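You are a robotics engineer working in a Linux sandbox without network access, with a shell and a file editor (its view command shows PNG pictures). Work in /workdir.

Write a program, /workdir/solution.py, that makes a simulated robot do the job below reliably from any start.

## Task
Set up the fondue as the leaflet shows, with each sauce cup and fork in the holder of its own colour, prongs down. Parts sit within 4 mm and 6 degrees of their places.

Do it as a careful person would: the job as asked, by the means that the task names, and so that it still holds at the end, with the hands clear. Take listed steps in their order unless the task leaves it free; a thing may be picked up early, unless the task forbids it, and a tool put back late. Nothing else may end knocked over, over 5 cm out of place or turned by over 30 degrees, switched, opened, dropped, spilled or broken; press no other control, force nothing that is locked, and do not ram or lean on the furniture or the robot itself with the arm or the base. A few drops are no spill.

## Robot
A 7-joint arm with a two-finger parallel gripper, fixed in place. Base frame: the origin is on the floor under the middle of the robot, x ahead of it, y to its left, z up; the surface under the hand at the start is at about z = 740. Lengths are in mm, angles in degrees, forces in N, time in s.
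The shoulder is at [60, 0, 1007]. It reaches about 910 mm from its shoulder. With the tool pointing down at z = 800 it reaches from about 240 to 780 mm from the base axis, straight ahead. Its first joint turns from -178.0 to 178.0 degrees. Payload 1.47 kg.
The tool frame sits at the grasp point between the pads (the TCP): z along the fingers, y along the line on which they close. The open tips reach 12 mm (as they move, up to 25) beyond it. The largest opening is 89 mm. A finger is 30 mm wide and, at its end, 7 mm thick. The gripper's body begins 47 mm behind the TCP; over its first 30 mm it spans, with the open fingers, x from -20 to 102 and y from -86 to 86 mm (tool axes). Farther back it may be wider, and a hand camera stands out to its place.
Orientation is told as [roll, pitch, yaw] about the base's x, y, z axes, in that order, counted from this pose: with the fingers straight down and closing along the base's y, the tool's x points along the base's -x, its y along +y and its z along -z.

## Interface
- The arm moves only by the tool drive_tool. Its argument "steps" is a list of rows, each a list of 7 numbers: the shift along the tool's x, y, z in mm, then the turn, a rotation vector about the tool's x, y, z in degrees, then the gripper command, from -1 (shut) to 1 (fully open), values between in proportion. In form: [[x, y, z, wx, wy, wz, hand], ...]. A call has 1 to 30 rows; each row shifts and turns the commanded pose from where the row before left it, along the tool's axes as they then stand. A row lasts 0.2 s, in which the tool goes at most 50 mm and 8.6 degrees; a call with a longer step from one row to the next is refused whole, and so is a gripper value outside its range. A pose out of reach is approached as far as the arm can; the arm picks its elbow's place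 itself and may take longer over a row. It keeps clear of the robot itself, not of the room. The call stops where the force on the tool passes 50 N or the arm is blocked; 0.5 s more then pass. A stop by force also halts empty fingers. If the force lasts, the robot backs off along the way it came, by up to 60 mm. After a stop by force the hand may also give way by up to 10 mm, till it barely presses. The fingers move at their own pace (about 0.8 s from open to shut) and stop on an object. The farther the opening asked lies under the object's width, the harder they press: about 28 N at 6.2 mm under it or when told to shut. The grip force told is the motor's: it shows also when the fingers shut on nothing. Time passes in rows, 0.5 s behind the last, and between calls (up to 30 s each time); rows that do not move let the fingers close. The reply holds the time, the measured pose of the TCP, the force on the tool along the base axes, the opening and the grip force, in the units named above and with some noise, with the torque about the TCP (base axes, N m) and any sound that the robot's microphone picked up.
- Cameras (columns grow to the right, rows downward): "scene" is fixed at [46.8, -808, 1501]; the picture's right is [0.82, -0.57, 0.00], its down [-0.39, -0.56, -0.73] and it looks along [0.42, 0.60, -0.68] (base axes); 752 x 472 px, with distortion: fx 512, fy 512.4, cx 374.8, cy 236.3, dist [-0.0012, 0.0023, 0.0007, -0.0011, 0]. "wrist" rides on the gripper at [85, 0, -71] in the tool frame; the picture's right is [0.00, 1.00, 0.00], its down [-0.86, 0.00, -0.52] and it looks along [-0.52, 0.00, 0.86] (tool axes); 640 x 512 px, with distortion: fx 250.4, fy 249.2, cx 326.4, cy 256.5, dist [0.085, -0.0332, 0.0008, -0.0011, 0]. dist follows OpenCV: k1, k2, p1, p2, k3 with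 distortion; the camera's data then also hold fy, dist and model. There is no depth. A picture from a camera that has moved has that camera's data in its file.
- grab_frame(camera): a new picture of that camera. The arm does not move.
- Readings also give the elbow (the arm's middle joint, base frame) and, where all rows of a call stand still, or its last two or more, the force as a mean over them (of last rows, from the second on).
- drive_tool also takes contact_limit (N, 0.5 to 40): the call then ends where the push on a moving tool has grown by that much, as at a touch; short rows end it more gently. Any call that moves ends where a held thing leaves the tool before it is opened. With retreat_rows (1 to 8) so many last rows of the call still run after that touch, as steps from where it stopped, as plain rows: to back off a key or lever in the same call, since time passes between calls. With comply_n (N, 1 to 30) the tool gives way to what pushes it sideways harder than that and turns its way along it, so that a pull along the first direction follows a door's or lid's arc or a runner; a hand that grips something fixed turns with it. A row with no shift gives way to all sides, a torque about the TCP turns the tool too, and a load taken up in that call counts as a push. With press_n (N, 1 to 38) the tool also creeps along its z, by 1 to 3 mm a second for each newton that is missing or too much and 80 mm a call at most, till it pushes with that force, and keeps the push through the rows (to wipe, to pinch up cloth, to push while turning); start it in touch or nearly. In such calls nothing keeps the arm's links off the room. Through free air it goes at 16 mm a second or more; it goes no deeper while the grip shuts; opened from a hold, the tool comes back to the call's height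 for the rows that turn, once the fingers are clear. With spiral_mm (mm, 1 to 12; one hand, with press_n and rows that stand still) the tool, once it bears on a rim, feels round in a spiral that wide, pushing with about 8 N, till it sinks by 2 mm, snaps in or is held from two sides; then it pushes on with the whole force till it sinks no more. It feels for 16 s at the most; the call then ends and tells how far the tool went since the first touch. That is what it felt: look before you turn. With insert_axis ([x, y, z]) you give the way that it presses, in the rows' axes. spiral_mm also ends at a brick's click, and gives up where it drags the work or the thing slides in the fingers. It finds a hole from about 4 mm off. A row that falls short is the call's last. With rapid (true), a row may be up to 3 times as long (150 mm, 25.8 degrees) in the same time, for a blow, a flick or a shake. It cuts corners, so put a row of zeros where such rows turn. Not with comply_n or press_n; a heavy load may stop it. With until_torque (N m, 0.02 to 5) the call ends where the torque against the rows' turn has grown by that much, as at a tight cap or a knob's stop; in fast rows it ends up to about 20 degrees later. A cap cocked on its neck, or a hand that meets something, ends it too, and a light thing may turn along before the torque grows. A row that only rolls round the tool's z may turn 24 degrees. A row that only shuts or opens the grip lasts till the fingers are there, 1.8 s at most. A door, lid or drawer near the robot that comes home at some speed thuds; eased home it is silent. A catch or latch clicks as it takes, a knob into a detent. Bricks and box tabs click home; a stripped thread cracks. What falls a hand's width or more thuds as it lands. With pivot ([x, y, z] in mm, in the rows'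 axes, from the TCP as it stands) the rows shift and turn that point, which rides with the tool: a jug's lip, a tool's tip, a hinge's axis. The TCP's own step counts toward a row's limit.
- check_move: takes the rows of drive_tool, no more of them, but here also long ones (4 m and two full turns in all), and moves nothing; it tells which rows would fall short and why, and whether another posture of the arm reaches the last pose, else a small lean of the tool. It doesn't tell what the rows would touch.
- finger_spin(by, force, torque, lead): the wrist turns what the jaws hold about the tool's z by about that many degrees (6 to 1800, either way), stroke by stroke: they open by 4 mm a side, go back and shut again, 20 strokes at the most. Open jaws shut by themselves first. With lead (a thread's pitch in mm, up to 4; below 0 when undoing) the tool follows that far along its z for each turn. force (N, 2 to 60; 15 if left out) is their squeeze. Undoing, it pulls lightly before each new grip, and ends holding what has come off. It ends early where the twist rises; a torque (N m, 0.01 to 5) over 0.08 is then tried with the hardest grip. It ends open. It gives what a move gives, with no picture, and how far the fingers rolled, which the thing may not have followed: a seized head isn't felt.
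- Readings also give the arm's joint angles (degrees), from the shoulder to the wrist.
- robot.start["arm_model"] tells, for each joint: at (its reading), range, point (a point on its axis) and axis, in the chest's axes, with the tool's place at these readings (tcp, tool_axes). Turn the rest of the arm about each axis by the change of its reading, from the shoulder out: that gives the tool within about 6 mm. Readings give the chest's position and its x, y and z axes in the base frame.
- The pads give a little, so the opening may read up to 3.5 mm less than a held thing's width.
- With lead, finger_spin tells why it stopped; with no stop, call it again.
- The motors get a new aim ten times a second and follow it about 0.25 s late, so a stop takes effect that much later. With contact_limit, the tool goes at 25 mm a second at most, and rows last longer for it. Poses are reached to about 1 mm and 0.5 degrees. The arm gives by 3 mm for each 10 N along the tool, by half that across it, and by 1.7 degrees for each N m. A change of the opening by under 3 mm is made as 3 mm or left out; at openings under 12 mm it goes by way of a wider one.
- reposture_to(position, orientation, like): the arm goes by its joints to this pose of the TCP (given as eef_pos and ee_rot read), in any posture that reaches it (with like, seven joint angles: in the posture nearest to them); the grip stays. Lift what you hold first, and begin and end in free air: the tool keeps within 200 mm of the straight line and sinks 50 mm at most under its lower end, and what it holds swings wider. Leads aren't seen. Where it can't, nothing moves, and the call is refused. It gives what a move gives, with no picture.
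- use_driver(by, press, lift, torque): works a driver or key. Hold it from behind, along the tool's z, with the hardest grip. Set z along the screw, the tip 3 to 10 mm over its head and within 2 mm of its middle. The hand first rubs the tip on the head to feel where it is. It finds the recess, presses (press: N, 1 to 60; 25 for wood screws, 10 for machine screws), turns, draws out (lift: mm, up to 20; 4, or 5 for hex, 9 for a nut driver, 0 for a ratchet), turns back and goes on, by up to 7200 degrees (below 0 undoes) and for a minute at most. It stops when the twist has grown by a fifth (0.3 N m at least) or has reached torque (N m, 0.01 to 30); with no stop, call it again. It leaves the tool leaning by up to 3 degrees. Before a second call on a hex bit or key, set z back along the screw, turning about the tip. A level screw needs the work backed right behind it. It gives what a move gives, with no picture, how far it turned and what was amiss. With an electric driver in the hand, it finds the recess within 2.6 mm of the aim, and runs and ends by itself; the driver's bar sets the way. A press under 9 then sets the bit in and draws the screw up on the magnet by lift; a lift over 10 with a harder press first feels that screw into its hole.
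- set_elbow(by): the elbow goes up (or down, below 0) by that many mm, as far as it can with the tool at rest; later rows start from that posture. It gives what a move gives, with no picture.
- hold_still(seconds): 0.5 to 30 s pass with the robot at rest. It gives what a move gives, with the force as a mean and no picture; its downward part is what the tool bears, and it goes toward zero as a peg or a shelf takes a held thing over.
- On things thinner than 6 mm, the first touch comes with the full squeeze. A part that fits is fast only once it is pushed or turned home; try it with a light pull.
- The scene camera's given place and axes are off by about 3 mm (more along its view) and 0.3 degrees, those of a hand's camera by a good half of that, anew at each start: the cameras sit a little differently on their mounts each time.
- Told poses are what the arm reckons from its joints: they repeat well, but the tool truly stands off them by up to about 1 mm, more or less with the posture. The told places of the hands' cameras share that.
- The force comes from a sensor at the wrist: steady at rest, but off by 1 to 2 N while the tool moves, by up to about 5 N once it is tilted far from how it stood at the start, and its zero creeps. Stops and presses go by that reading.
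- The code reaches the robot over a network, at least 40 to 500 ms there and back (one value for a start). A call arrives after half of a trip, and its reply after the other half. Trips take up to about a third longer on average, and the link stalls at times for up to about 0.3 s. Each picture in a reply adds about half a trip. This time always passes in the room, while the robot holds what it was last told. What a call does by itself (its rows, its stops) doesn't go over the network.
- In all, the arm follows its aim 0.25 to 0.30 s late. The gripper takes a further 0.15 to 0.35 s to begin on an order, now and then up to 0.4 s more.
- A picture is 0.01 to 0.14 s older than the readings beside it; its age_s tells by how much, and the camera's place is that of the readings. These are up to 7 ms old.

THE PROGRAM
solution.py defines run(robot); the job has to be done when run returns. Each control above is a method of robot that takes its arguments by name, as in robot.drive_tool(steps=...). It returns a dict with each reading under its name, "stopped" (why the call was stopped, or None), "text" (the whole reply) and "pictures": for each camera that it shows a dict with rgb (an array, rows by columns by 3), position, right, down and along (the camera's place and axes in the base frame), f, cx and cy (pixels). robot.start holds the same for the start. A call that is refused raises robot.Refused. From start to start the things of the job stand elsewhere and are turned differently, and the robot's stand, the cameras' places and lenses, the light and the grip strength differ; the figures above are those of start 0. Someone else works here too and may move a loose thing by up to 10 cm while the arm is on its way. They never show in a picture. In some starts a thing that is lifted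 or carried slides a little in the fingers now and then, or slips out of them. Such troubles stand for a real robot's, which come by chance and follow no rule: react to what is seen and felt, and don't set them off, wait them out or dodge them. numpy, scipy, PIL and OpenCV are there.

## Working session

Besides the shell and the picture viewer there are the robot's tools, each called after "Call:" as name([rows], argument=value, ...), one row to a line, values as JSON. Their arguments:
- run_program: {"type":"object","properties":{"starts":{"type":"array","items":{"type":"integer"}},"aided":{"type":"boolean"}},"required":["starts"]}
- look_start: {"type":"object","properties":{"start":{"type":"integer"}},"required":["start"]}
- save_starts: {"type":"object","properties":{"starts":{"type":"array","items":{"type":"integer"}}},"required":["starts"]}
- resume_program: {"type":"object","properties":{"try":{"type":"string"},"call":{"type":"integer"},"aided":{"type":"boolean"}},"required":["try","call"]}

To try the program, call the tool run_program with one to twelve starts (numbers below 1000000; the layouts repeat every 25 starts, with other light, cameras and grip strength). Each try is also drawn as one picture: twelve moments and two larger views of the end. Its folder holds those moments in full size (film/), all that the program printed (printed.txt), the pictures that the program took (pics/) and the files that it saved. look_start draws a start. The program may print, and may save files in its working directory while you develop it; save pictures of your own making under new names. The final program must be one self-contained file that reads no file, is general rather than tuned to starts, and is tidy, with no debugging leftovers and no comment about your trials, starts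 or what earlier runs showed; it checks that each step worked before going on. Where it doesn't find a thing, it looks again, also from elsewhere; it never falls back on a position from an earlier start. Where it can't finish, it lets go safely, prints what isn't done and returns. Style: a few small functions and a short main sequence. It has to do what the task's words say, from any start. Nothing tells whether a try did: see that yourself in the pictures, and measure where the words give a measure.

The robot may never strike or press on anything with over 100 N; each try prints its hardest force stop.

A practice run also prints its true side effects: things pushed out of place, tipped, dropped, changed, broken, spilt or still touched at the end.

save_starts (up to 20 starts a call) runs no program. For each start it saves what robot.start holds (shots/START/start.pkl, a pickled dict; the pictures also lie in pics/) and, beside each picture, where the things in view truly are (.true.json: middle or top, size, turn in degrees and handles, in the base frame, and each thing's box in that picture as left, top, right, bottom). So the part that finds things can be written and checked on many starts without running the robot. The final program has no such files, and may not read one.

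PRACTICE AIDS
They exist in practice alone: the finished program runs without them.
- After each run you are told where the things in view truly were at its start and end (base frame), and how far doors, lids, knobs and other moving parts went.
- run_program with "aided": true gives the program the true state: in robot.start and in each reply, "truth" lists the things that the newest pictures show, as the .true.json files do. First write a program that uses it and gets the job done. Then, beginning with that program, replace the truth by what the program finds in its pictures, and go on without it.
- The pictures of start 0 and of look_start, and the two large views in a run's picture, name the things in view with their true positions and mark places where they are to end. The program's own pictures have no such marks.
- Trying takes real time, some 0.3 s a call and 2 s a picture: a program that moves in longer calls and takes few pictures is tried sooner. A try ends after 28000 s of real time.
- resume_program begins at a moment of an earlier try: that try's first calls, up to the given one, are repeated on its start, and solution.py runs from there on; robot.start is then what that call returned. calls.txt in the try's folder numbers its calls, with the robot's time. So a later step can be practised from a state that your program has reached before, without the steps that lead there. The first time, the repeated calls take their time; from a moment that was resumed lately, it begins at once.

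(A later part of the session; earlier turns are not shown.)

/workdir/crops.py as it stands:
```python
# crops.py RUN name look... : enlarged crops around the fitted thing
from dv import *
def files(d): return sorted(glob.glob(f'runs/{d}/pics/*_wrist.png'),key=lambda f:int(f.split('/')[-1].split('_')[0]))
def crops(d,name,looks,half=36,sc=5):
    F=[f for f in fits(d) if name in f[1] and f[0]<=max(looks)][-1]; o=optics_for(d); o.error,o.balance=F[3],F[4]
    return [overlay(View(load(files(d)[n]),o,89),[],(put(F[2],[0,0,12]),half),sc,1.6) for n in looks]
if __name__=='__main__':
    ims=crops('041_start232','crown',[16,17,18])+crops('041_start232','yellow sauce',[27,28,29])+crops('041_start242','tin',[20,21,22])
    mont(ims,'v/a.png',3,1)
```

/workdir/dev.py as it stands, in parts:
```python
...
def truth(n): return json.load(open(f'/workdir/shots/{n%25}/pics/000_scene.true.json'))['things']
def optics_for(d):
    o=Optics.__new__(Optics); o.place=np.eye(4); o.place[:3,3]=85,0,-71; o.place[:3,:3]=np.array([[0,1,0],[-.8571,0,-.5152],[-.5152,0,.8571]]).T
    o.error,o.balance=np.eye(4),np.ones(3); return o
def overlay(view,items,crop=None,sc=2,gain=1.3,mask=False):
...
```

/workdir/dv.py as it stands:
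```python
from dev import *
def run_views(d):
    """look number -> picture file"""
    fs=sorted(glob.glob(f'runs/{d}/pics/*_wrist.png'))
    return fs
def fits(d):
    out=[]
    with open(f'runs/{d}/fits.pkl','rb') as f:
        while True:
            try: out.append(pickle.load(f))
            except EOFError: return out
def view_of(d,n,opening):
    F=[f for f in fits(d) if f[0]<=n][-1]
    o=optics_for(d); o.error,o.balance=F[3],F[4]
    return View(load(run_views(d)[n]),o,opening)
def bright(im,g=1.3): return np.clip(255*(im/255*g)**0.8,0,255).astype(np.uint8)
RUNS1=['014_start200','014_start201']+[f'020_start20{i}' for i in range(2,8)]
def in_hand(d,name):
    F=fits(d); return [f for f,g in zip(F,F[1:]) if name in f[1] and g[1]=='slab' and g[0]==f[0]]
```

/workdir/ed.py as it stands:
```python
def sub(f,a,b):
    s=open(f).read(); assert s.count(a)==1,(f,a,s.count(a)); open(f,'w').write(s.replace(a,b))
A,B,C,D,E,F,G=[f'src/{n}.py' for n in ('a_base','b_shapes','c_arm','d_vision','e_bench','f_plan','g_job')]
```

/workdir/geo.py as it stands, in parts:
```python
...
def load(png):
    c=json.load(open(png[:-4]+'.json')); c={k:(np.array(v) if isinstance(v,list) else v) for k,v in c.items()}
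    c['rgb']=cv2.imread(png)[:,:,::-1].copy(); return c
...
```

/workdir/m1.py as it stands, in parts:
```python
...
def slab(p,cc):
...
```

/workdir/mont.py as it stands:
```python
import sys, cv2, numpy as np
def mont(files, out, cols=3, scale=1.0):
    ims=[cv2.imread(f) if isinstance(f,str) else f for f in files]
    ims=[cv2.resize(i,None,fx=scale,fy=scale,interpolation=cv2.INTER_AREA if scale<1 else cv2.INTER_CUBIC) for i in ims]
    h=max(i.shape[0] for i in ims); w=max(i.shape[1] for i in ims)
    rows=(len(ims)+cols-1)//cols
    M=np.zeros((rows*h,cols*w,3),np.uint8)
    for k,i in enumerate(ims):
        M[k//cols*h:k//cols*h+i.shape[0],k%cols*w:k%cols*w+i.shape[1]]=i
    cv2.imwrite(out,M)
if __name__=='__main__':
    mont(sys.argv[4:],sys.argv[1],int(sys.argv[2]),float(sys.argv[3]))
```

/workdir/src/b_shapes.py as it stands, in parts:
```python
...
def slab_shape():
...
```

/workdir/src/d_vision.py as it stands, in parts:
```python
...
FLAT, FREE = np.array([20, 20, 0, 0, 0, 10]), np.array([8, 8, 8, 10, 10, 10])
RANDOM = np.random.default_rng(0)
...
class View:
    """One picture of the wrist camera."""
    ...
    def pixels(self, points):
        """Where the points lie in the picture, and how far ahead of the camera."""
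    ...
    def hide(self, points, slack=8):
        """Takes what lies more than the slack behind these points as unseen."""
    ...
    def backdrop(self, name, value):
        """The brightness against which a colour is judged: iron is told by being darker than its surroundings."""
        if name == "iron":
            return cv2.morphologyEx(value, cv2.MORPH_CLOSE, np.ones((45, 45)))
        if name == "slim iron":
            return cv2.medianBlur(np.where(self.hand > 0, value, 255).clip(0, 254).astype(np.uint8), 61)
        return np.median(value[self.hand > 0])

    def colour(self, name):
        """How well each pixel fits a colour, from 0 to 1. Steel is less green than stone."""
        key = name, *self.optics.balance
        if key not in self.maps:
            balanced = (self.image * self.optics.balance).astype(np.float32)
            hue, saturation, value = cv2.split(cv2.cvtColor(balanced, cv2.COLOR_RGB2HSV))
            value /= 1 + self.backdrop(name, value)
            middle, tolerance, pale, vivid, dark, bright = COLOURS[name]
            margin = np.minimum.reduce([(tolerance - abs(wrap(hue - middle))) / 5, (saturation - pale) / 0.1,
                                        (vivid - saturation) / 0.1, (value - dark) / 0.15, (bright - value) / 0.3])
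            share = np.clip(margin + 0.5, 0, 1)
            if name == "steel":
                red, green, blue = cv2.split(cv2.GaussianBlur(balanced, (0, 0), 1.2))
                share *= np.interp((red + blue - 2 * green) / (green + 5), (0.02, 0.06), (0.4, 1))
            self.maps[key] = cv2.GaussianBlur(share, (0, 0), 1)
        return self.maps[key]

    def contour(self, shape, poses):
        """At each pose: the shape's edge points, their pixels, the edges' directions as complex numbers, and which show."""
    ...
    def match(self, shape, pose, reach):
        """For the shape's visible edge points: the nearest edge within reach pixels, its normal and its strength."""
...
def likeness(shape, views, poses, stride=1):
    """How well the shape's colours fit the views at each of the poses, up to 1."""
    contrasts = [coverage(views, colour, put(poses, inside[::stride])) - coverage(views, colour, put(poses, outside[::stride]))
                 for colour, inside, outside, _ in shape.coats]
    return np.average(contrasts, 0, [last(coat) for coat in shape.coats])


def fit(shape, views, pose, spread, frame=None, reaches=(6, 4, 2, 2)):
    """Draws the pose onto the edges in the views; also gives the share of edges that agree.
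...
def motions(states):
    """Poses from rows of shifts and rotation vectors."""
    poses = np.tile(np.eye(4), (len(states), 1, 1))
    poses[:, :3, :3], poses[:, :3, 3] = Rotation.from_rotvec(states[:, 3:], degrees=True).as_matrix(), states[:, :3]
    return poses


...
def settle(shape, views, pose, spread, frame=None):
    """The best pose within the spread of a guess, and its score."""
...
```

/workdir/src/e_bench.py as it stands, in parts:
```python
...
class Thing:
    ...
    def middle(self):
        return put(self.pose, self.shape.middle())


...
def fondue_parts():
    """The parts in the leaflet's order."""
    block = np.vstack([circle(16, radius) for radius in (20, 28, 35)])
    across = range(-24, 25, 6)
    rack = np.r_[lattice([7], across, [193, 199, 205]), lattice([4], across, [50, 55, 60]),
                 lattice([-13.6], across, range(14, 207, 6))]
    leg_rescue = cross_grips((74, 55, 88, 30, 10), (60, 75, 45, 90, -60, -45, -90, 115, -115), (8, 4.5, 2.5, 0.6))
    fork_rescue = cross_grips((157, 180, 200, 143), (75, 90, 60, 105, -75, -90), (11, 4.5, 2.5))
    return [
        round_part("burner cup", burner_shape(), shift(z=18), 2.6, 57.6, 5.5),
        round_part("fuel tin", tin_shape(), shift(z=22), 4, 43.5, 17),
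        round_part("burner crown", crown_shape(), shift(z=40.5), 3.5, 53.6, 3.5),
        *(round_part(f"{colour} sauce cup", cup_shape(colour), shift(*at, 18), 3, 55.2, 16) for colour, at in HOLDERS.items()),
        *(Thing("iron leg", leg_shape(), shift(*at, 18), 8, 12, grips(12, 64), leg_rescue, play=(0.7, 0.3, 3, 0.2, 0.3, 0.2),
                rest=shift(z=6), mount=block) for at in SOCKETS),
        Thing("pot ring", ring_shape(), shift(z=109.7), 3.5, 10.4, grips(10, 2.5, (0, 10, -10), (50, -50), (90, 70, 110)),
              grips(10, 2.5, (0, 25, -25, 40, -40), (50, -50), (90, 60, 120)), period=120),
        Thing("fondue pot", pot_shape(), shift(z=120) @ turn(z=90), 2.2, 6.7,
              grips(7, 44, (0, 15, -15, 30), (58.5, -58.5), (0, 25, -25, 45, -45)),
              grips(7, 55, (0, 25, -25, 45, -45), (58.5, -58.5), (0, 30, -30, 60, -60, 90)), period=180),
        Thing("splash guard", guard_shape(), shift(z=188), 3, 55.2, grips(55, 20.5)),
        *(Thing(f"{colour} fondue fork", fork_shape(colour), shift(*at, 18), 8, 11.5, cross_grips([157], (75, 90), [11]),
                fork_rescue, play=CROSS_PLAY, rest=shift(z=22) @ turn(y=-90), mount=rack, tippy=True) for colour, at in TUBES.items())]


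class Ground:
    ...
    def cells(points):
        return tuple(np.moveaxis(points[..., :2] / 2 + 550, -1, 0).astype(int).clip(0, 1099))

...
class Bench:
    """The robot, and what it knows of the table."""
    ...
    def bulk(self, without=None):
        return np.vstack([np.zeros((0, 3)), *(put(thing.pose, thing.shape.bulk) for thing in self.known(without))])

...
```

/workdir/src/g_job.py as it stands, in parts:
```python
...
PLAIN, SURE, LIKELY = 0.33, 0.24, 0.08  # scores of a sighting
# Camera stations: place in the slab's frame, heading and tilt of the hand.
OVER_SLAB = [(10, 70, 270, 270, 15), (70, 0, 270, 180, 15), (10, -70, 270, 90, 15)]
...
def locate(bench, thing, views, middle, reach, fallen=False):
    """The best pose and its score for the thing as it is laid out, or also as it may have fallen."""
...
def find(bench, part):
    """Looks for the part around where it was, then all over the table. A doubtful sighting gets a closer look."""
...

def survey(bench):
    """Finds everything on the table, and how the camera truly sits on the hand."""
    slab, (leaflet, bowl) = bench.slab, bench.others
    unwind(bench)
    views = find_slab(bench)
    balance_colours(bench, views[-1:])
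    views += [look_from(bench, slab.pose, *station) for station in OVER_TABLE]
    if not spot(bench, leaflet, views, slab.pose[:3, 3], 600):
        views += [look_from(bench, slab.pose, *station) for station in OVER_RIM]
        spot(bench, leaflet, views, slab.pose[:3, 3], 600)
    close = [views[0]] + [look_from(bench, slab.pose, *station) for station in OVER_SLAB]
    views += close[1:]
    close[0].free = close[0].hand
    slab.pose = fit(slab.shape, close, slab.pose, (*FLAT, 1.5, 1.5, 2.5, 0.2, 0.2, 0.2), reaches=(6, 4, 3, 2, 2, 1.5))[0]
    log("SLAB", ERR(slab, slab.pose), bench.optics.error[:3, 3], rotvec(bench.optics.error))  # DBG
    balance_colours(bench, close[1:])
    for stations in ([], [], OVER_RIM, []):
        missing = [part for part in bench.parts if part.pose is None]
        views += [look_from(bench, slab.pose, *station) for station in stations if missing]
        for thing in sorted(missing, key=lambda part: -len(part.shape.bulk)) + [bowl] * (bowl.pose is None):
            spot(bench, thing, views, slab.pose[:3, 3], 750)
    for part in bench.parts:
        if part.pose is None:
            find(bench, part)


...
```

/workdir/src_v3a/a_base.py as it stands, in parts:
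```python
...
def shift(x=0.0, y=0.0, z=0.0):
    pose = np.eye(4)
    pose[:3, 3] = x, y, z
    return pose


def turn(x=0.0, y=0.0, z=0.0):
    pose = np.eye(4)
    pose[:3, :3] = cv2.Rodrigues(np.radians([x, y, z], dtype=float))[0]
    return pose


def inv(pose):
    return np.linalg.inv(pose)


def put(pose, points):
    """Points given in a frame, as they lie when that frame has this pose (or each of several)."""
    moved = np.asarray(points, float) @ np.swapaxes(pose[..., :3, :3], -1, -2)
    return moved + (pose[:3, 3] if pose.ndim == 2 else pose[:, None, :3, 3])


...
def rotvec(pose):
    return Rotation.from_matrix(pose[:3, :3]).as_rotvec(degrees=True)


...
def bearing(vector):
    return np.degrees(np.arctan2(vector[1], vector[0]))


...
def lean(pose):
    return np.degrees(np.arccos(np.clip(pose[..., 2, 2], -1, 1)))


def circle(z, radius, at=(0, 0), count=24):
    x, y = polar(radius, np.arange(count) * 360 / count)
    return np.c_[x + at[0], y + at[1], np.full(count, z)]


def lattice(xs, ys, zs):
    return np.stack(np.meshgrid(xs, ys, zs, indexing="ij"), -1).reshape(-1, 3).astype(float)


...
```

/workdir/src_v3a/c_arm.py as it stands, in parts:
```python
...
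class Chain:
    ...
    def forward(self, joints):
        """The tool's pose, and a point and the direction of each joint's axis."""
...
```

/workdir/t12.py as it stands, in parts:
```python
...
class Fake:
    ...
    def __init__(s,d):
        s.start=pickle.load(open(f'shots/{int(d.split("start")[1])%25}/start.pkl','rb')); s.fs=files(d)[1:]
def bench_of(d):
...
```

View /workdir/v/a.png

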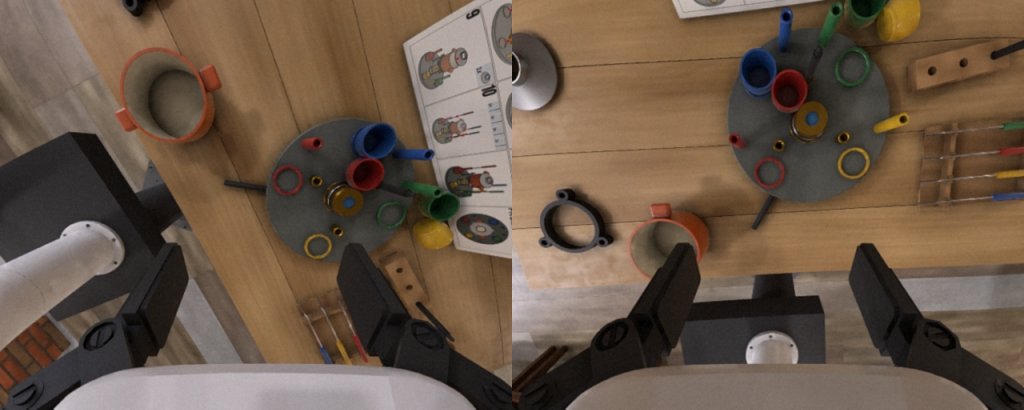

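```bash
cd /workdir && cat > fd.py <<'E'
# replays of find from finds.pkl
from dv import *
import dev
from crops import files
def finds(d):
    out=[]
    with open(f'runs/{d}/finds.pkl','rb') as f:
        while True:
            try: out.append(pickle.load(f))
            except EOFError: return out
def restore(d,k):
    f=finds(d)[k]
    class R: start=pickle.load(open(f'shots/{int(d.split("start")[1])%25}/start.pkl','rb'))
    b=Bench(R); b.optics=optics_for(d); b.optics.error,b.optics.balance=f['error'],f['balance']
    F={}
    for x in fits(d): F.setdefault(x[1],[]).append(x[2])
    for t,(pose,berth) in zip([b.slab,*b.others,*b.parts],f['poses']):
        t.pose=pose
        if t.mount is not None: t.berth=put(F[t.name].pop(0),t.mount)
    b.arm.joints=f['joints']; b.arm.aim=b.arm.pose=b.arm.chain.forward(f['joints'])[0]; b.arm.opening=89
    fs=files(d); V=[View(load(fs[n]),b.optics,89) for n in f['looks']]
    return b,b.parts[f['part']],V,f
def spot_pose(d,f,name): return [x for x in fits(d) if x[0]==f['looks'][-1] and x[1]==name][0][2]
def dots(v,pts,im,o,sc,col=(0,0,255)):
    for q in v.pixels(pts)[0]: cv2.circle(im,tuple(np.round((q-o)*sc).astype(int).tolist()),1,col,-1)
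def show(b,p,v,pose,at,half=70,sc=3,gain=1.7,berth=False):
    im=overlay(v,[(p.shape,pose)] if pose is not None else [],(at,half),sc,gain)
    if berth: dots(v,np.vstack([q.berth for q in b.parts if q.berth is not None]),im,v.pixels(np.array(at,float))[0]-half,sc)
    return im
if __name__=='__main__':
    for d in sys.argv[1:]:
        print(d,[(k,f['part'],f['looks'][-1]) for k,f in enumerate(finds(d))])
E
python3 fd.py 043_start425 043_start428 043_start430 043_start434 043_start437 | cut -c1-600
```

```text
043_start425 [(0, 0, 12), (1, 0, 23), (2, 0, 26), (3, 0, 29), (4, 0, 32), (5, 0, 35), (6, 0, 38), (7, 0, 41), (8, 0, 44), (9, 0, 47), (10, 0, 50), (11, 0, 53), (12, 0, 56), (13, 0, 59), (14, 0, 62), (15, 0, 65)]
043_start428 [(0, 7, 33), (1, 8, 40), (2, 8, 43), (3, 8, 46), (4, 8, 49), (5, 8, 52), (6, 8, 55), (7, 8, 58), (8, 8, 61), (9, 8, 64), (10, 8, 67)]
043_start430 [(0, 2, 18), (1, 8, 40), (2, 8, 43), (3, 8, 50), (4, 8, 56), (5, 8, 70), (6, 9, 79), (7, 9, 82), (8, 9, 85), (9, 9, 88), (10, 9, 91), (11, 9, 94), (12, 9, 97), (13, 9, 100), (14, 9, 103)]
043_start434 [(0, 1, 15), (1, 2, 22), (2, 2, 26), (3, 7, 45), (4, 7, 48), (5, 7, 52), (6, 7, 55), (7, 7, 59), (8, 7, 62), (9, 7, 66), (10, 7, 69), (11, 7, 72), (12, 7, 75), (13, 7, 78), (14, 7, 81), (15, 7, 85)]
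043_start437 [(0, 7, 34), (1, 8, 42), (2, 9, 50), (3, 9, 53), (4, 9, 57), (5, 9, 60), (6, 9, 64), (7, 9, 67), (8, 9, 73), (9, 9, 76), (10, 9, 80), (11, 9, 83), (12, 9, 87), (13, 9, 90), (14, 9, 95), (15, 9, 98), (16, 9, 102), (17, 9, 105), (18, 9, 114), (19, 9, 117), (20, 9, 121), (21, 9, 124), (22, 9, 129), (23, 10, 137), (24, 12, 147), (25, 13, 154), (26, 13, 161), (27, 14, 171), (28, 15, 182), (29, 15, 185), (30, 15, 189), (31, 15, 192), (32, 15, 199), (33, 15, 213), (34, 16, 223)]
```

```bash
cd /workdir && cat > t17.py <<'E'
from fd import *
ims=[]
for d,k,at in [('043_start428',3,(588,-245,749)),('043_start430',7,(571,-370,746)),('043_start434',3,(539,-23,790)),('043_start437',3,None)]:
    b,p,V,f=restore(d,k); pose=spot_pose(d,f,p.name); at=put(pose,p.shape.middle()) if at is None else at
    for i,v in enumerate(V[:3]): ims.append(show(b,p,v,pose if i==2 else None,at,66,3,berth=i==1))
mont(ims,'v/a.png',3,1)
E
export OMP_NUM_THREADS=1; python3 t17.py
```

```text
(no output)
```

View /workdir/v/a.png

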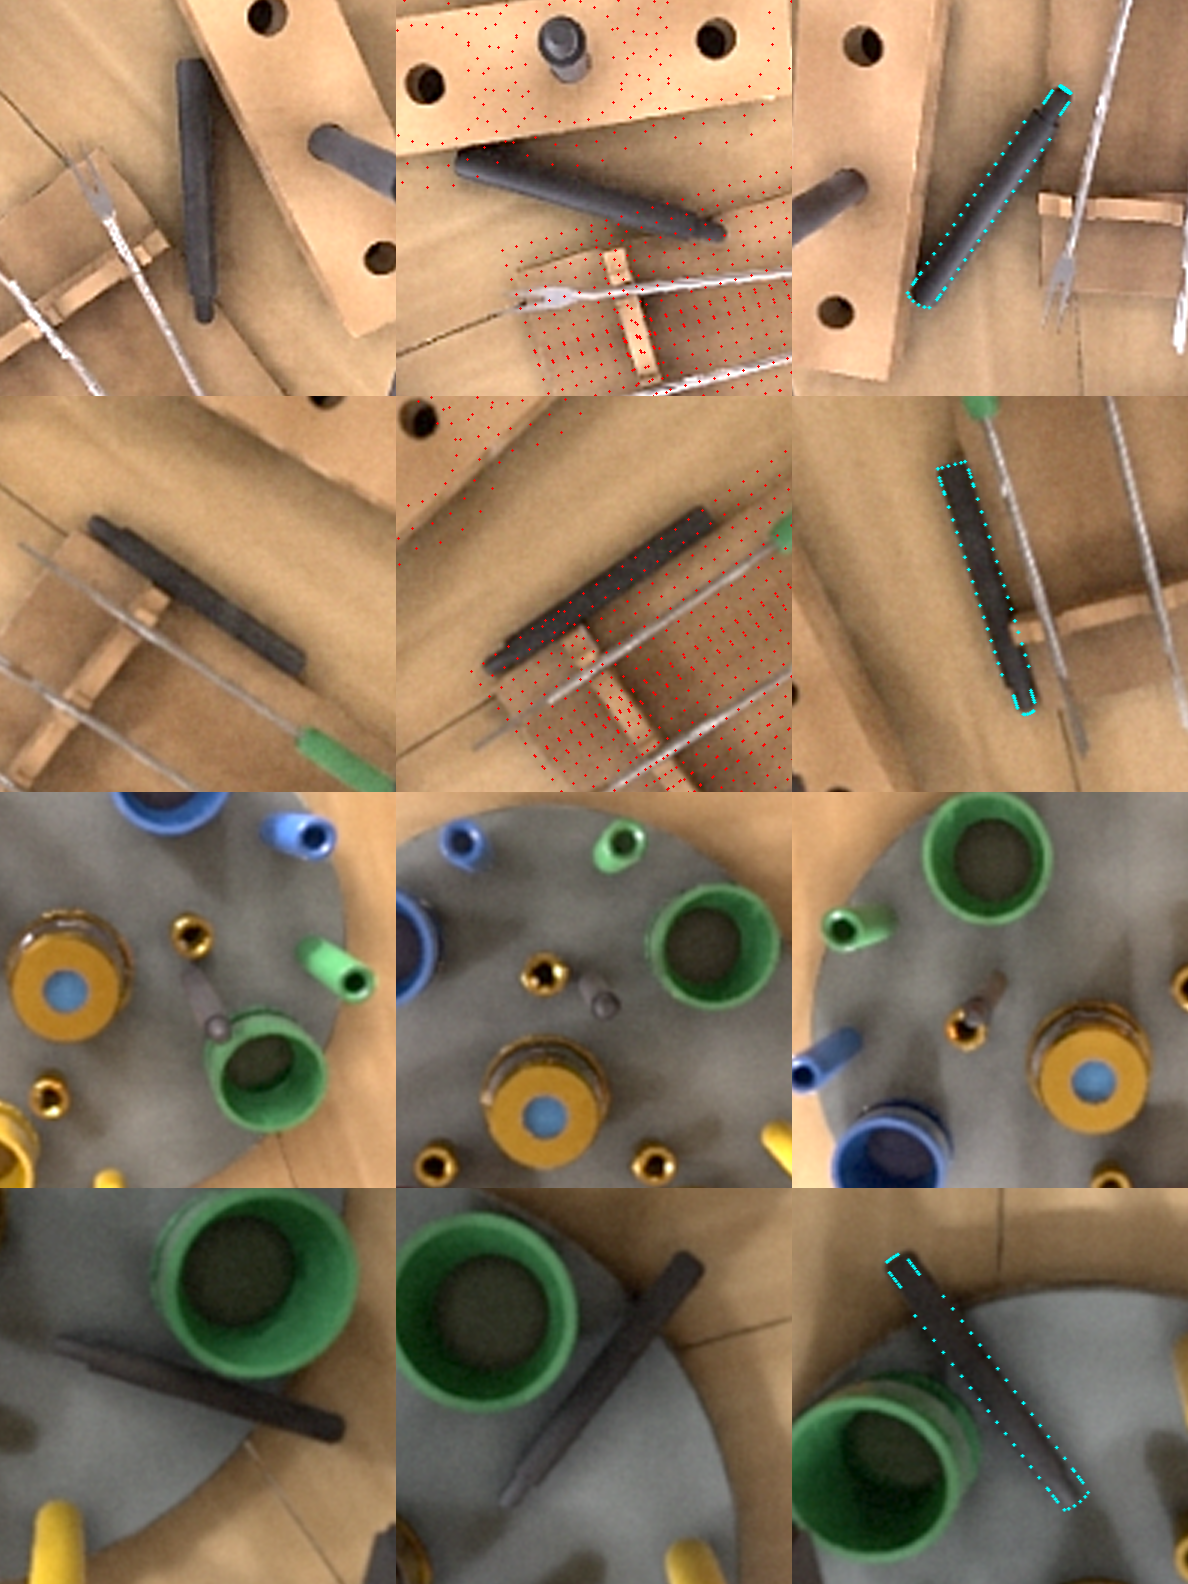

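```bash
cd /workdir && cat > t18.py <<'E'
from fd import *
# orthographic top views of block and rack at their top heights
def ortho(v,frame,z,xs,ys,sc=3):
    X,Y=np.meshgrid(np.arange(*xs,1/sc),np.arange(*ys,1/sc)); P=put(frame,np.c_[X.ravel(),Y.ravel(),np.full(X.size,z)])
    q=v.pixels(P)[0].reshape(*X.shape,2).astype(np.float32)
    im=np.clip(255*(cv2.remap(v.lens['rgb'][:,:,::-1].copy(),q[...,0],q[...,1],cv2.INTER_CUBIC)/255*1.4)**0.8,0,255).astype(np.uint8)
    for x in range(xs[0],xs[1],10):
        for y in range(ys[0],ys[1],10): cv2.circle(im,((x-xs[0])*sc,(y-ys[0])*sc),2 if x==0 or y==0 else 1,(255,0,0),-1)
    return im
d='043_start430'; b,p,V,f=restore(d,7); F={}
for x in fits(d): F.setdefault(x[1],[]).append(x[2])
L=np.array([q[:3,3] for q in F['iron leg'][:3]]); fr=shift(*L.mean(0)[:2])@turn(z=bearing(L[0]-L[1]))
K=[F[c+' fondue fork'][0] for c in ('blue','yellow','red','green')]; fk=shift(*np.mean([k[:2,3] for k in K],0))@turn(z=bearing(sum(k[:3,2] for k in K)))
print([put(inv(fk),k[:3,3]) for k in K])
ims=[ortho(v,fr,762,(-100,100),(-40,40)) for v in V[:2]]; mont(ims,'v/b.png',2,1)
ims=[ortho(v,fk,748.4,(0,230),(-90,90),3) for v in V[:2]]; mont(ims,'v/c.png',2,1); mont(['v/b.png','v/c.png'],'v/a.png',1,0.9)
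for d,k,pose in [('043_start434',3,shift(539,-23,758)),('043_start437',3,None),('043_start428',3,None)]:
    b,p,V,f=restore(d,k); pose=spot_pose(d,f,p.name) if pose is None else pose
    for v in V:
        bal=cv2.GaussianBlur((v.image*v.optics.balance).astype(np.float32),(0,0),1.2); r,g,bl=cv2.split(bal); m=(r+bl-2*g)/(g+5)
        I,O=[v.cells(v.pixels(put(pose,q))[0]) for q in p.shape.coats[0][1:3]]
        print(d,np.median(bal[I],0).round(),np.median(bal[O],0).round(),np.percentile(m[I],[20,50,80]),np.percentile(m[O],[20,50,80]))
E
export OMP_NUM_THREADS=1; python3 t18.py
```

```text
[array([  0.  , -63.34, 762.  ]), array([  0.32, -21.02, 762.  ]), array([ -0.13,  20.76, 762.  ]), array([ -0.2,  63.6, 762. ])]
043_start434 [51. 50. 54.] [41. 43. 40.] [0.09 0.11 0.12] [-0.37 -0.05 -0.04]
043_start434 [38. 37. 38.] [36. 37. 36.] [0.06 0.08 0.08] [-0.05 -0.03 -0.  ]
043_start434 [35. 29. 26.] [50. 51. 51.] [0.08 0.1  0.13] [-0.03 -0.01  0.01]
043_start437 [12. 10.  9.] [40. 39. 32.] [0.03 0.04 0.06] [-0.03 -0.01  0.01]
043_start437 [15. 13. 13.] [40. 33. 30.] [0.05 0.06 0.09] [-0.01  0.01  0.03]
043_start437 [17. 14. 13.] [36. 35. 31.] [0.07 0.1  0.11] [-0.    0.01  0.02]
043_start428 [37. 33. 33.] [73. 55. 39.] [0.1  0.11 0.13] [0.01 0.06 0.08]
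043_start428 [32. 29. 29.] [78. 57. 41.] [0.1  0.16 0.17] [0.02 0.07 0.09]
043_start428 [30. 28. 30.] [72. 54. 38.] [0.13 0.15 0.16] [0.04 0.07 0.09]
```

View /workdir/v/a.png

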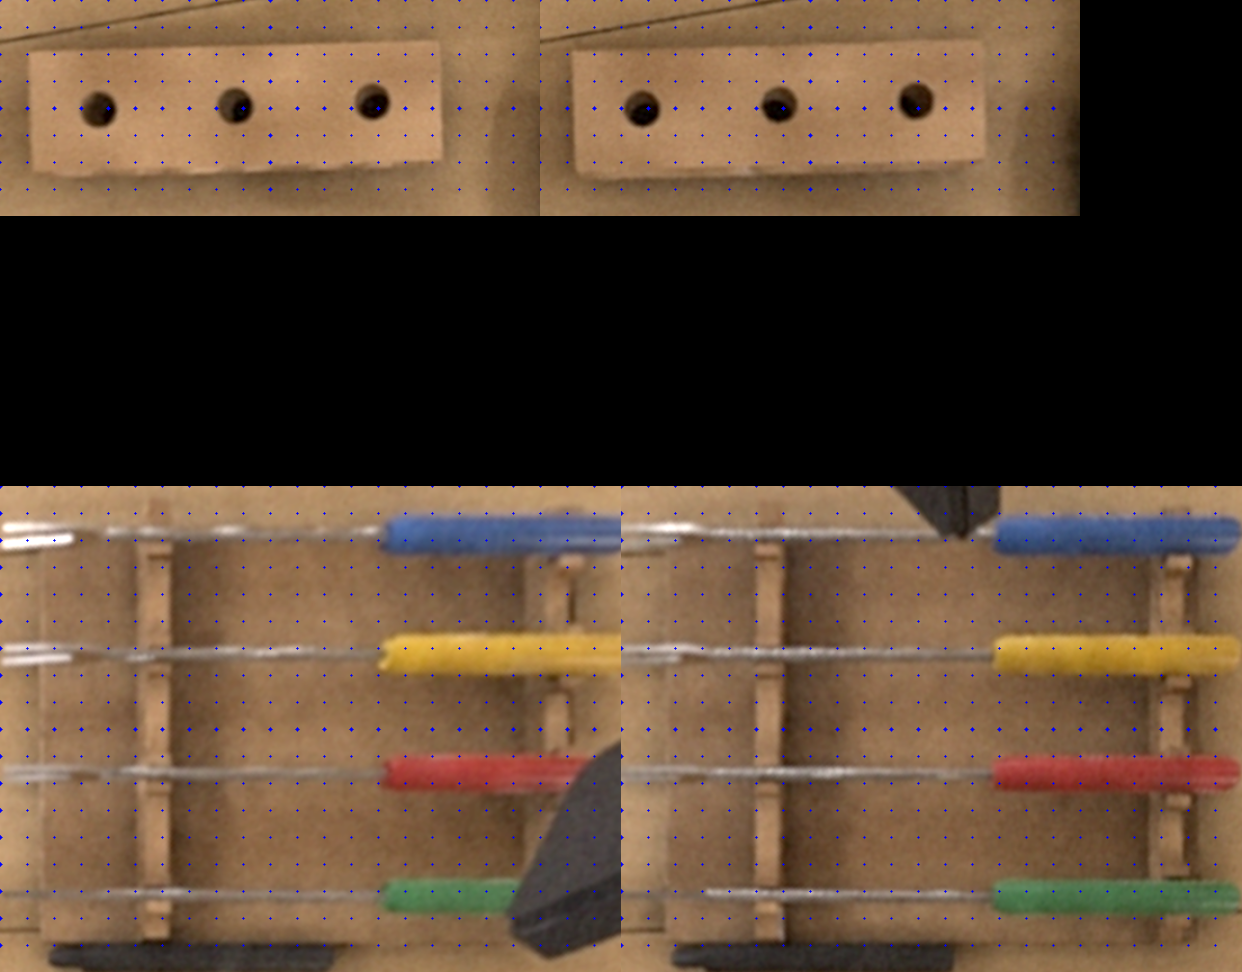

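```bash
cd /workdir && cat > t17.py <<'E'
from fd import *
ims=[]
for d,k in [('043_start425',0),('043_start425',1)]:
    b,p,V,f=restore(d,k); t=[t for t in f['truth'] if t['name']=='burner cup'][0]; at=t['centre']; print(t)
    for v in V: v.hide(b.bulk(without=p),-6)
    pose,s=settle(p.shape,V,shift(*at)@shift(z=-9),np.array([1,1,0.3,0,0,0] if k==0 else [1,1,1,7,7,0])); print(s,likeness(p.shape,V,pose),put(pose,p.shape.middle()),lean(pose))
    for i,v in enumerate(V[:3]): ims.append(show(b,p,v,pose if i==2 else None,at,45,3,1.3))
    v=V[0]; w=View(dict(v.lens,rgb=np.dstack([v.colour('steel')*255]*2+[(v.free<4999)*120])),b.optics,89); ims.append(overlay(w,[],(at,45),3,1))
mont(ims,'v/a.png',4,1)
E
export OMP_NUM_THREADS=1; python3 t17.py; grep -A14 "spot burner" runs/043_start425/log.txt | grep "refit\|spot" | head -9 | sed 's/  */ /g'
```

```text
{'name': 'burner cup', 'centre': [648.0, 155.0, 749.0], 'size': [58.0, 58.0, 18.0], 'yaw': 88.0, 'tilt': 0, 'foot_top_z': [740.0, 758.0]}
0.33396024570554694 0.8066134023315766 [648.78 156.17 748.44] 0.0
{'name': 'burner cup', 'centre': [514.0, -40.0, 771.0], 'size': [58.0, 58.0, 18.0], 'yaw': -139.0, 'tilt': 9, 'foot_top_z': [757.0, 786.0]}
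0.20907685713372745 0.4654450276318718 [515.02 -39.78 769.28] 8.107045697270522
 spot burner crown 8 750 [0.44] err [0.7 1.2 0.5] tilt 0.0/0
 spot burner cup 8 750 [0.48] err [ 0.6 1.8 -0.2] tilt 0.0/0
 spot bowl 8 750 [0.29] 
 spot pot ring 8 750 [0.29] err [1.1 1.5 0. ] tilt 0.0/0
 refit burner cup 0.54 moved [-1.6 0.6 0.3] [0. 0. 0.] err [-1. 2.4 0.1] tilt 0.0/0
 spot burner cup 3 170 [0.41, 0.41, 0.27, 0.17, 0.18, 0.35, 0.34, 0.42, 0.11] err [ 2.7 2.8 -10.4] tilt 7.6/0
 refit burner cup 0.31 moved [ 0.8 -0.3 -0.6] [0. 0. 0.] err [ 3.5 2.5 -11. ] tilt 7.6/0
 spot burner cup 3 170 [0.25, 0.25, 0.27, 0.14, 0.13, 0.24, 0.25, 0.29, 0.27] err [194. 99.3 85. ] tilt 41.7/9
 spot burner cup 3 80 [0.24, 0.2, 0.23, 0.19, 0.2, 0.27, 0.24, 0.16, 0.26] err [283.2 100.6 -22.8] tilt 180.0/9
```

View /workdir/v/a.png

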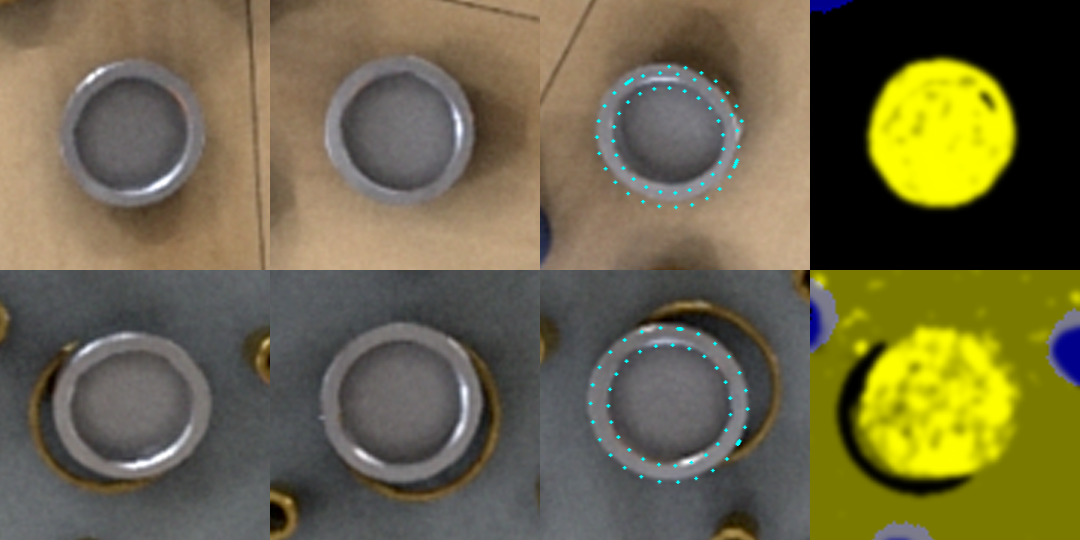

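```bash
cd /workdir && grep -h "^SLAB" runs/043_*/log.txt runs/042_*/log.txt | sed 's/  */ /g'; cat > t17.py <<'E'
from fd import *
ims=[]
d='043_start425'
for k in (0,1):
    b,p,V,f=restore(d,k); t=[t for t in f['truth'] if t['name']=='burner cup'][0]; at=t['centre']
    for v in V:
        v.hide(b.bulk(without=p),-6)
        pose,s=settle(p.shape,[v],shift(*at)@shift(z=-9),np.array([2,2,0.01,0,0,0] if k==0 else [2,2,0.01,7,7,0]))
        pts,edge,n,st=v.match(p.shape,pose,3); res=((v.pixels(put(pose,pts))[0]-edge)*n).sum(1); r=np.hypot(*pts[:,:2].T).round(1)
        print(round(s,2),put(pose,p.shape.middle())-at,[(float(q),int((r==q).sum()),round(float(np.median(res[r==q])),1),round(float(np.mean(st[r==q])),1)) for q in np.unique(r)])
        if k==1:
            ps,s=settle(b.slab.shape,[v],b.slab.pose,np.array([2,2,0.01,0,0,0.3])); print('   slab',round(s,2),(ps-b.slab.pose)[:3,3])
E
export OMP_NUM_THREADS=1; python3 t17.py
```

```text
SLAB err [ 1.8 2.2 -0. ] tilt 0.0/0 [-0.5 1.3 -0.1] [-0.1 0.4 0.1]
SLAB err [-0.3 0.1 0. ] tilt 0.0/0 [-0.8 1. 2.8] [-0. 0.2 -0. ]
SLAB err [0.1 1. 0. ] tilt 0.0/0 [0.2 0.4 0.4] [0.1 0.2 0.1]
SLAB err [-0.7 -0.2 -0. ] tilt 0.0/0 [-1. -1.3 -3.7] [ 0.1 0.1 -0.2]
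SLAB err [-0.3 0.7 -0. ] tilt 0.0/0 [ 0.3 -0. -0.8] [-0.1 0.1 0.1]
SLAB err [ 0.5 -0.2 0. ] tilt 0.0/0 [ 0.4 0.6 -2.7] [-0. 0.4 0.1]
SLAB err [ 0.1 -0. 0. ] tilt 0.0/0 [ 0.1 0.4 -0.6] [ 0. 0.2 -0. ]
SLAB err [0.1 1. 0. ] tilt 0.0/0 [-1.6 -1.1 1. ] [-0. 0.1 0. ]
SLAB err [ 0.5 -0.1 0. ] tilt 0.0/0 [-1.9 1. -1.5] [ 0.1 0.3 -0. ]
SLAB err [-0.1 0. 0. ] tilt 0.0/0 [ 0.3 -2.3 -1.9] [-0.1 0. 0.1]
SLAB err [-0. -0.6 0. ] tilt 0.0/0 [-1. -0.8 0.7] [-0.2 0.1 0.1]
0.51 [-2.96  1.57 -0.5 ] [(22.8, 23, 0.1, 1.0), (29.0, 8, 0.5, 0.8), (29.1, 26, -0.1, 0.9)]
0.5 [ 0.93  1.82 -0.5 ] [(22.8, 23, 0.2, 1.0), (29.1, 26, 0.1, 0.9)]
0.5 [ 2.71 -1.66 -0.5 ] [(22.8, 23, 0.1, 1.0), (28.9, 6, 2.6, 0.9), (29.0, 8, -0.5, 0.9), (29.1, 26, 0.1, 0.9)]
0.25 [-1.5   2.18 -0.45] [(22.8, 23, 0.4, 1.0), (28.9, 4, 2.8, 1.0), (29.0, 8, -0.0, 1.0), (29.1, 26, 0.3, 1.0)]
   slab 0.26 [-3.13  0.73 -0.  ]
0.3 [ 1.21  1.04 -0.51] [(22.8, 23, 0.2, 1.0), (29.0, 8, 0.2, 1.0), (29.1, 26, 0.2, 1.0)]
   slab 0.21 [-0.15 -0.39  0.  ]
0.35 [ 1.58 -1.29 -0.5 ] [(22.8, 23, 0.2, 1.0), (29.0, 8, 0.1, 1.0), (29.1, 26, -0.1, 1.0)]
   slab 0.24 [ 0.3  -3.69  0.  ]
```

```bash
cd /workdir && cat > t19.py <<'E'
from fd import *
def prep(d):
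    class R: start=pickle.load(open(f'shots/{int(d.split("start")[1])%25}/start.pkl','rb'))
    o=optics_for(d); fs=files(d); F=fits(d); f0=[f for f in F if f[1]=='slab'][0]
    n=[f for f in F if f[1]=='leaflet'][-1][0]
    V=[View(load(fs[k]),o,89) for k in [1,n+1,n+2,n+3]]
    return o,V,f0[2],np.array(truth(int(d.split('start')[1]))[0]['centre'])
if __name__=='__main__':
  S=slab_shape()
  for d in sys.argv[1:]:
    o,V,p0,t=prep(d); print(d,'first',p0[:2,3]-t[:2])
    pose=p0
    for it in range(3):
        pose,ag=fit(S,V,pose,(*FLAT,1.5,1.5,2.5,0.2,0.2,0.2),reaches=(6,4,3,2,2,1.5))
        print('  ',pose[:2,3]-t[:2],round(ag,3),o.error[:3,3],rotvec(o.error),[round(fit(S,[v],pose,np.zeros(6),reaches=(1.5,))[1],2) for v in V])
E
export OMP_NUM_THREADS=1; python3 t19.py 043_start425 043_start427 043_start428 043_start430 042_start407
```

```text
043_start425 first [3.69 3.45]
   [1.79 1.19] 0.546 [-0.45  1.32 -0.07] [-0.12  0.36  0.07] [np.float64(0.73), np.float64(0.35), np.float64(0.73), np.float64(0.34)]
   [-0.16 -1.14] 0.735 [1.85 2.79 0.55] [-0.2   0.38  0.05] [np.float64(0.73), np.float64(0.73), np.float64(0.73), np.float64(0.74)]
   [-0.16 -1.14] 0.738 [1.89 2.8  0.55] [-0.19  0.37  0.06] [np.float64(0.73), np.float64(0.73), np.float64(0.73), np.float64(0.74)]
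043_start427 first [1.2  0.76]
   [-0.26  0.07] 0.718 [-0.77  0.98  2.76] [-0.04  0.18 -0.02] [np.float64(0.72), np.float64(0.69), np.float64(0.72), np.float64(0.73)]
   [-0.26  0.06] 0.717 [-0.88  0.94  2.78] [-0.05  0.21 -0.06] [np.float64(0.72), np.float64(0.69), np.float64(0.72), np.float64(0.73)]
   [-0.27  0.05] 0.718 [-0.89  0.92  2.79] [-0.05  0.21 -0.08] [np.float64(0.72), np.float64(0.69), np.float64(0.72), np.float64(0.73)]
043_start428 first [0.21 3.16]
   [0.15 0.97] 0.761 [0.16 0.35 0.43] [0.1  0.19 0.09] [np.float64(0.78), np.float64(0.75), np.float64(0.73), np.float64(0.76)]
   [0.15 0.96] 0.76 [0.13 0.48 0.39] [0.13 0.2  0.08] [np.float64(0.78), np.float64(0.75), np.float64(0.73), np.float64(0.76)]
   [0.15 0.96] 0.76 [0.11 0.47 0.4 ] [0.13 0.21 0.08] [np.float64(0.78), np.float64(0.75), np.float64(0.73), np.float64(0.76)]
043_start430 first [-3.86 -0.17]
   [-0.69 -0.17] 0.73 [-0.97 -1.26 -3.66] [ 0.12  0.1  -0.19] [np.float64(0.73), np.float64(0.71), np.float64(0.73), np.float64(0.73)]
   [-0.68 -0.18] 0.731 [-1.11 -1.36 -3.66] [ 0.1   0.13 -0.26] [np.float64(0.74), np.float64(0.72), np.float64(0.73), np.float64(0.73)]
   [-0.68 -0.18] 0.731 [-1.14 -1.45 -3.65] [ 0.08  0.14 -0.28] [np.float64(0.73), np.float64(0.72), np.float64(0.73), np.float64(0.73)]
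042_start407 first [0.93 0.96]
   [ 0.07 -0.04] 0.735 [ 0.08  0.45 -0.6 ] [ 0.02  0.18 -0.03] [np.float64(0.74), np.float64(0.71), np.float64(0.74), np.float64(0.73)]
   [ 0.07 -0.04] 0.736 [-0.02  0.51 -0.61] [ 0.04  0.2  -0.07] [np.float64(0.74), np.float64(0.71), np.float64(0.74), np.float64(0.74)]
   [ 0.06 -0.05] 0.735 [-0.04  0.52 -0.6 ] [ 0.04  0.2  -0.08] [np.float64(0.74), np.float64(0.71), np.float64(0.74), np.float64(0.74)]
```

```bash
cd /workdir && python3 - <<'E'
from ed import *
sub(G,'''def survey(bench):''','''def calibrate(bench, views):
    """Fits the slab's pose together with the camera's true place on the hand, from several first guesses of that."""
    slab, optics, found = bench.slab, bench.optics, []
    for optics.error in motions(RANDOM.normal(0, np.linspace(0, 1, 12)[:, None] * MOUNT)):
        pose, agreement = fit(slab.shape, views, slab.pose, (*FLAT, *MOUNT), reaches=(8, 6, 4, 3, 2))
        found.append((pose, optics.error, agreement))
    pose, optics.error, _ = max(found, key=last)
    slab.pose = fit(slab.shape, views, pose, (*FLAT, *MOUNT), reaches=(2, 2, 1.5))[0]


def survey(bench):''')
sub(G,'''    slab.pose = fit(slab.shape, close, slab.pose, (*FLAT, 1.5, 1.5, 2.5, 0.2, 0.2, 0.2), reaches=(6, 4, 3, 2, 2, 1.5))[0]
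''','''    calibrate(bench, close)
''')
sub(G,'''# Camera stations''','''MOUNT = np.array([1.5, 1.5, 2.5, 0.2, 0.2, 0.2])  # how far the camera may sit off its told place
# Camera stations''')
E
cat > t20.py <<'E'
from t19 import *
from types import SimpleNamespace as N
S=slab_shape(); rng=np.random.default_rng(int(sys.argv[1]))
for d in sys.argv[2:]:
    d=d.split('/')[-1]; o,V,p0,t=prep(d); told=[v.told for v in V]; out=[]; t0=time.time()
    for k in range(5):
        extra=motions(rng.normal(0,1.2*(k>0),(1,6))*MOUNT)[0]
        for v,T in zip(V,told): v.told=T@extra
        o.error=np.eye(4); start=settle(S,V[:1],p0,np.array([4,4,0,0,0,1]))[0]
        old=fit(S,V,start,(*FLAT,*MOUNT),reaches=(6,4,3,2,2,1.5))[1]
        b=N(slab=N(shape=S,pose=start),optics=o); calibrate(b,V)
        out.append(f'{old:.2f}>{fit(S,V,b.slab.pose,np.zeros(6),reaches=(1.5,))[1]:.2f}'.replace('0.','.'))
        if k==0: e=b.slab.pose[:2,3]-t[:2]
    print(d,e,*out,f'{(time.time()-t0)/5:.1f}s',flush=True)
E
export OMP_NUM_THREADS=1; python3 t20.py 1 runs/043_* > /tmp/a.txt & python3 t20.py 2 runs/042_* runs/041_start226; wait; cat /tmp/a.txt
```

```text
042_start407 [ 0.07 -0.05] .73>.73 .74>.74 .74>.74 .74>.73 .54>.73 1.8s
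042_start416 [0.16 0.97] .74>.74 .74>.74 .74>.74 .57>.74 .74>.74 1.7s
042_start420 [ 0.46 -0.09] .75>.75 .75>.75 .75>.75 .75>.75 .75>.75 1.8s
042_start421 [-0.06  0.05] .73>.73 .73>.73 .73>.73 .73>.73 .73>.73 1.6s
042_start423 [-0.03 -0.57] .72>.72 .72>.72 .54>.72 .72>.72 .71>.72 1.7s
041_start226 [-0.31  1.2 ] .71>.71 .71>.70 .53>.71 .70>.70 .71>.71 1.8s
043_start425 [-0.16 -1.14] .55>.74 .55>.74 .50>.55 .54>.74 .48>.48 1.8s
043_start427 [-0.26  0.06] .72>.72 .54>.72 .72>.72 .72>.72 .72>.72 1.8s
043_start428 [0.15 0.96] .76>.76 .76>.76 .76>.76 .76>.76 .76>.76 1.9s
043_start430 [-0.68 -0.18] .73>.73 .73>.73 .73>.73 .55>.73 .73>.73 1.7s
043_start434 [-0.26  0.66] .72>.72 .72>.72 .72>.72 .72>.72 .72>.72 1.6s
043_start437 [ 0.54 -0.25] .68>.68 .68>.68 .68>.68 .68>.68 .50>.68 1.8s
```

```bash
cd /workdir && python3 - <<'E'
from ed import *
sub(G,'np.linspace(0, 1, 12)[:, None] * MOUNT','np.linspace(0, 1.5, 24)[:, None] * MOUNT')
sub(E,'''    block = np.vstack([circle(16, radius) for radius in (20, 28, 35)])
    across = range(-24, 25, 6)
    rack = np.r_[lattice([7], across, [193, 199, 205]), lattice([4], across, [50, 55, 60]),
                 lattice([-13.6], across, range(14, 207, 6))]
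''','''    block, across = lattice(range(-25, 26, 5), np.linspace(-22, 22, 10), [17]), range(-15, 16, 5)
    rack = np.r_[lattice([7], across, [194, 199, 204]), lattice([4], across, [50, 55, 60]),
                 lattice([-13.6], across, range(15, 206, 5))]
''')
sub(G,'''    for part in bench.parts:
        if part.pose is None:
            find(bench, part)
''','''    legs = [part for part in bench.parts if part.name == "iron leg" and part.pose is not None]
    for leg in legs:
        leg.berth = put(shift(*leg.pose[:3, 3]) @ turn(z=bearing(legs[0].middle() - legs[-1].middle())), leg.mount)
    for part in bench.parts:
        if part.pose is None:
            find(bench, part)
''')
sub(D,'''        """How well each pixel fits a colour, from 0 to 1. Steel is less green than stone."""''','''        """How well each pixel fits a colour, from 0 to 1. Metal is more purple than stone."""''')
sub(D,'''            value /= 1 + self.backdrop(name, value)
''','''            red, green, blue = cv2.split(cv2.GaussianBlur(balanced, (0, 0), 1.2))
            purple = (red + blue - 2 * green) / (green + 5)
            if name == "slim iron":
                value *= 1 - 4 * purple.clip(-0.02, 0.12) * (saturation < 0.55)
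            value /= 1 + self.backdrop(name, value)
''')
sub(D,'''                red, green, blue = cv2.split(cv2.GaussianBlur(balanced, (0, 0), 1.2))
                share *= np.interp((red + blue - 2 * green) / (green + 5), (0.02, 0.06), (0.4, 1))
''','''                share *= np.interp(purple, (0.02, 0.06), (0.4, 1))
''')
sub('fd.py','''    b.arm.joints=f''','''    L=[q[:3,3] for q in [x[2] for x in fits(d) if x[1]=='iron leg'][:3]]
    for t,q in zip(b.parts[7:10],L): t.berth=put(shift(*q)@turn(z=bearing(L[0]-L[2])),t.mount)
    b.arm.joints=f''')
E
cat > t21.py <<'E'
# locate on the recorded finds
from fd import *
LOG=[]
dev.log=lambda *a: LOG.append(a[4]) if a[0]=='  spot' else 0
ims=[]
for arg in sys.argv[1:]:
    d,ks=arg.split(':'); d=glob.glob(f'runs/{d[:3]}_start{d[3:]}')[0][5:]
    for k in map(int,ks.split(',')):
        b,p,V,f=restore(d,k); t0=time.time(); pose,s=locate(b,p,V,f['middle'],f['reach'],True); m=put(pose,p.shape.middle())
        T=[t for t in f['truth'] if p.name in t['name']]; t=min(T,key=lambda t:np.linalg.norm(m-t['centre'])) if T else None
        r=''
        if p.shape.doubles and len(p.shape.doubles)==1:
            a=settle(p.shape,V,pose,FREE/8)[1]; c=settle(p.shape,V,pose@p.shape.doubles[0],FREE/8)[1]; r=f'flip {c/a:.2f} dir {bearing(pose[:3,2]):.0f}'
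        print(d[:3]+d[9:],k,p.name[-9:],str(LOG[-1]).replace('0.','.').replace(',',''),'' if t is None else f"err {(m-t['centre']).round()} {lean(pose):.0f}/{t['tilt']}",r,f'{time.time()-t0:.0f}s',flush=True)
        ims.append(show(b,p,V[1],pose,m,64,2))
mont(ims,'v/a.png',5,1)
E
export OMP_NUM_THREADS=1; python3 t21.py 043427:2,3 043428:0,1,3 043430:1,6 043434:3,4 043437:0,1,2,3,4,5
```

```text
043427 2 iron leg [.16 .18 .29 .24 .44 .52 .09] err [ 0. -1. -2.] 88/88 flip 0.65 dir 151 5s
043427 3 iron leg [.15 .13 .25 .13 .12 .15 .26] err [-1. -1.  5.] 0/0 flip 0.00 dir 17 5s
043428 0 iron leg [.44 .42 .54 .11 .12 .48 -.03] err [0. 0. 0.] 0/0 flip 0.00 dir 0 5s
043428 1 iron leg [.2 .19 .27 .36 .35 .37 -.02] err [ 1.  1. -1.] 85/87 flip 0.78 dir -128 5s
043428 3 iron leg [.17 .18 .22 .33 .33 .39 .33] err [ 1.  1. -1.] 86/87 flip 0.74 dir -128 5s
043430 1 iron leg [.24 .22 .34 .41 .36 .41 .09] err [-1. -0. -1.] 90/90 flip 0.89 dir 150 5s
043430 6 iron leg [.19 .22 .15 .64 .42 .58 .08] err [-1. -1. -1.] 90/90 flip 0.86 dir 92 5s
043434 3 iron leg [.34 .34 .34 .08 .18 .24 -.02] err [ -0.  -1. -18.] 0/0 flip 0.00 dir 0 5s
043434 4 iron leg [.11 .12 .09 .12 .08 .12 -.01] err [-184.  -42.  -65.] 90/0 flip 0.49 dir -62 5s
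043437 0 iron leg [.17 .19 .17 .65 .33 .57 .03] err [ 1. -1. -1.] 90/90 flip 0.83 dir 111 5s
043437 1 iron leg [.21 .19 .16 .76 .43 .67 .02] err [ 1. -1. -1.] 90/90 flip 0.67 dir 113 5s
043437 2 iron leg [.15 .15 .19 .24 .37 .32 .04] err [ 0. -1. -1.] 90/90 flip 0.81 dir 128 5s
043437 3 iron leg [.15 .18 .1 .2 .4 .36 -.01] err [ 0. -1. -1.] 90/90 flip 0.77 dir 127 5s
043437 4 iron leg [.2 .15 .17 .19 .38 .33 .22] err [ 0. -1. -1.] 90/90 flip 0.75 dir 127 5s
043437 5 iron leg [.15 .17 .19 .17 .37 .34 .23] err [ 0. -1. -1.] 90/90 flip 0.78 dir 127 5s
```

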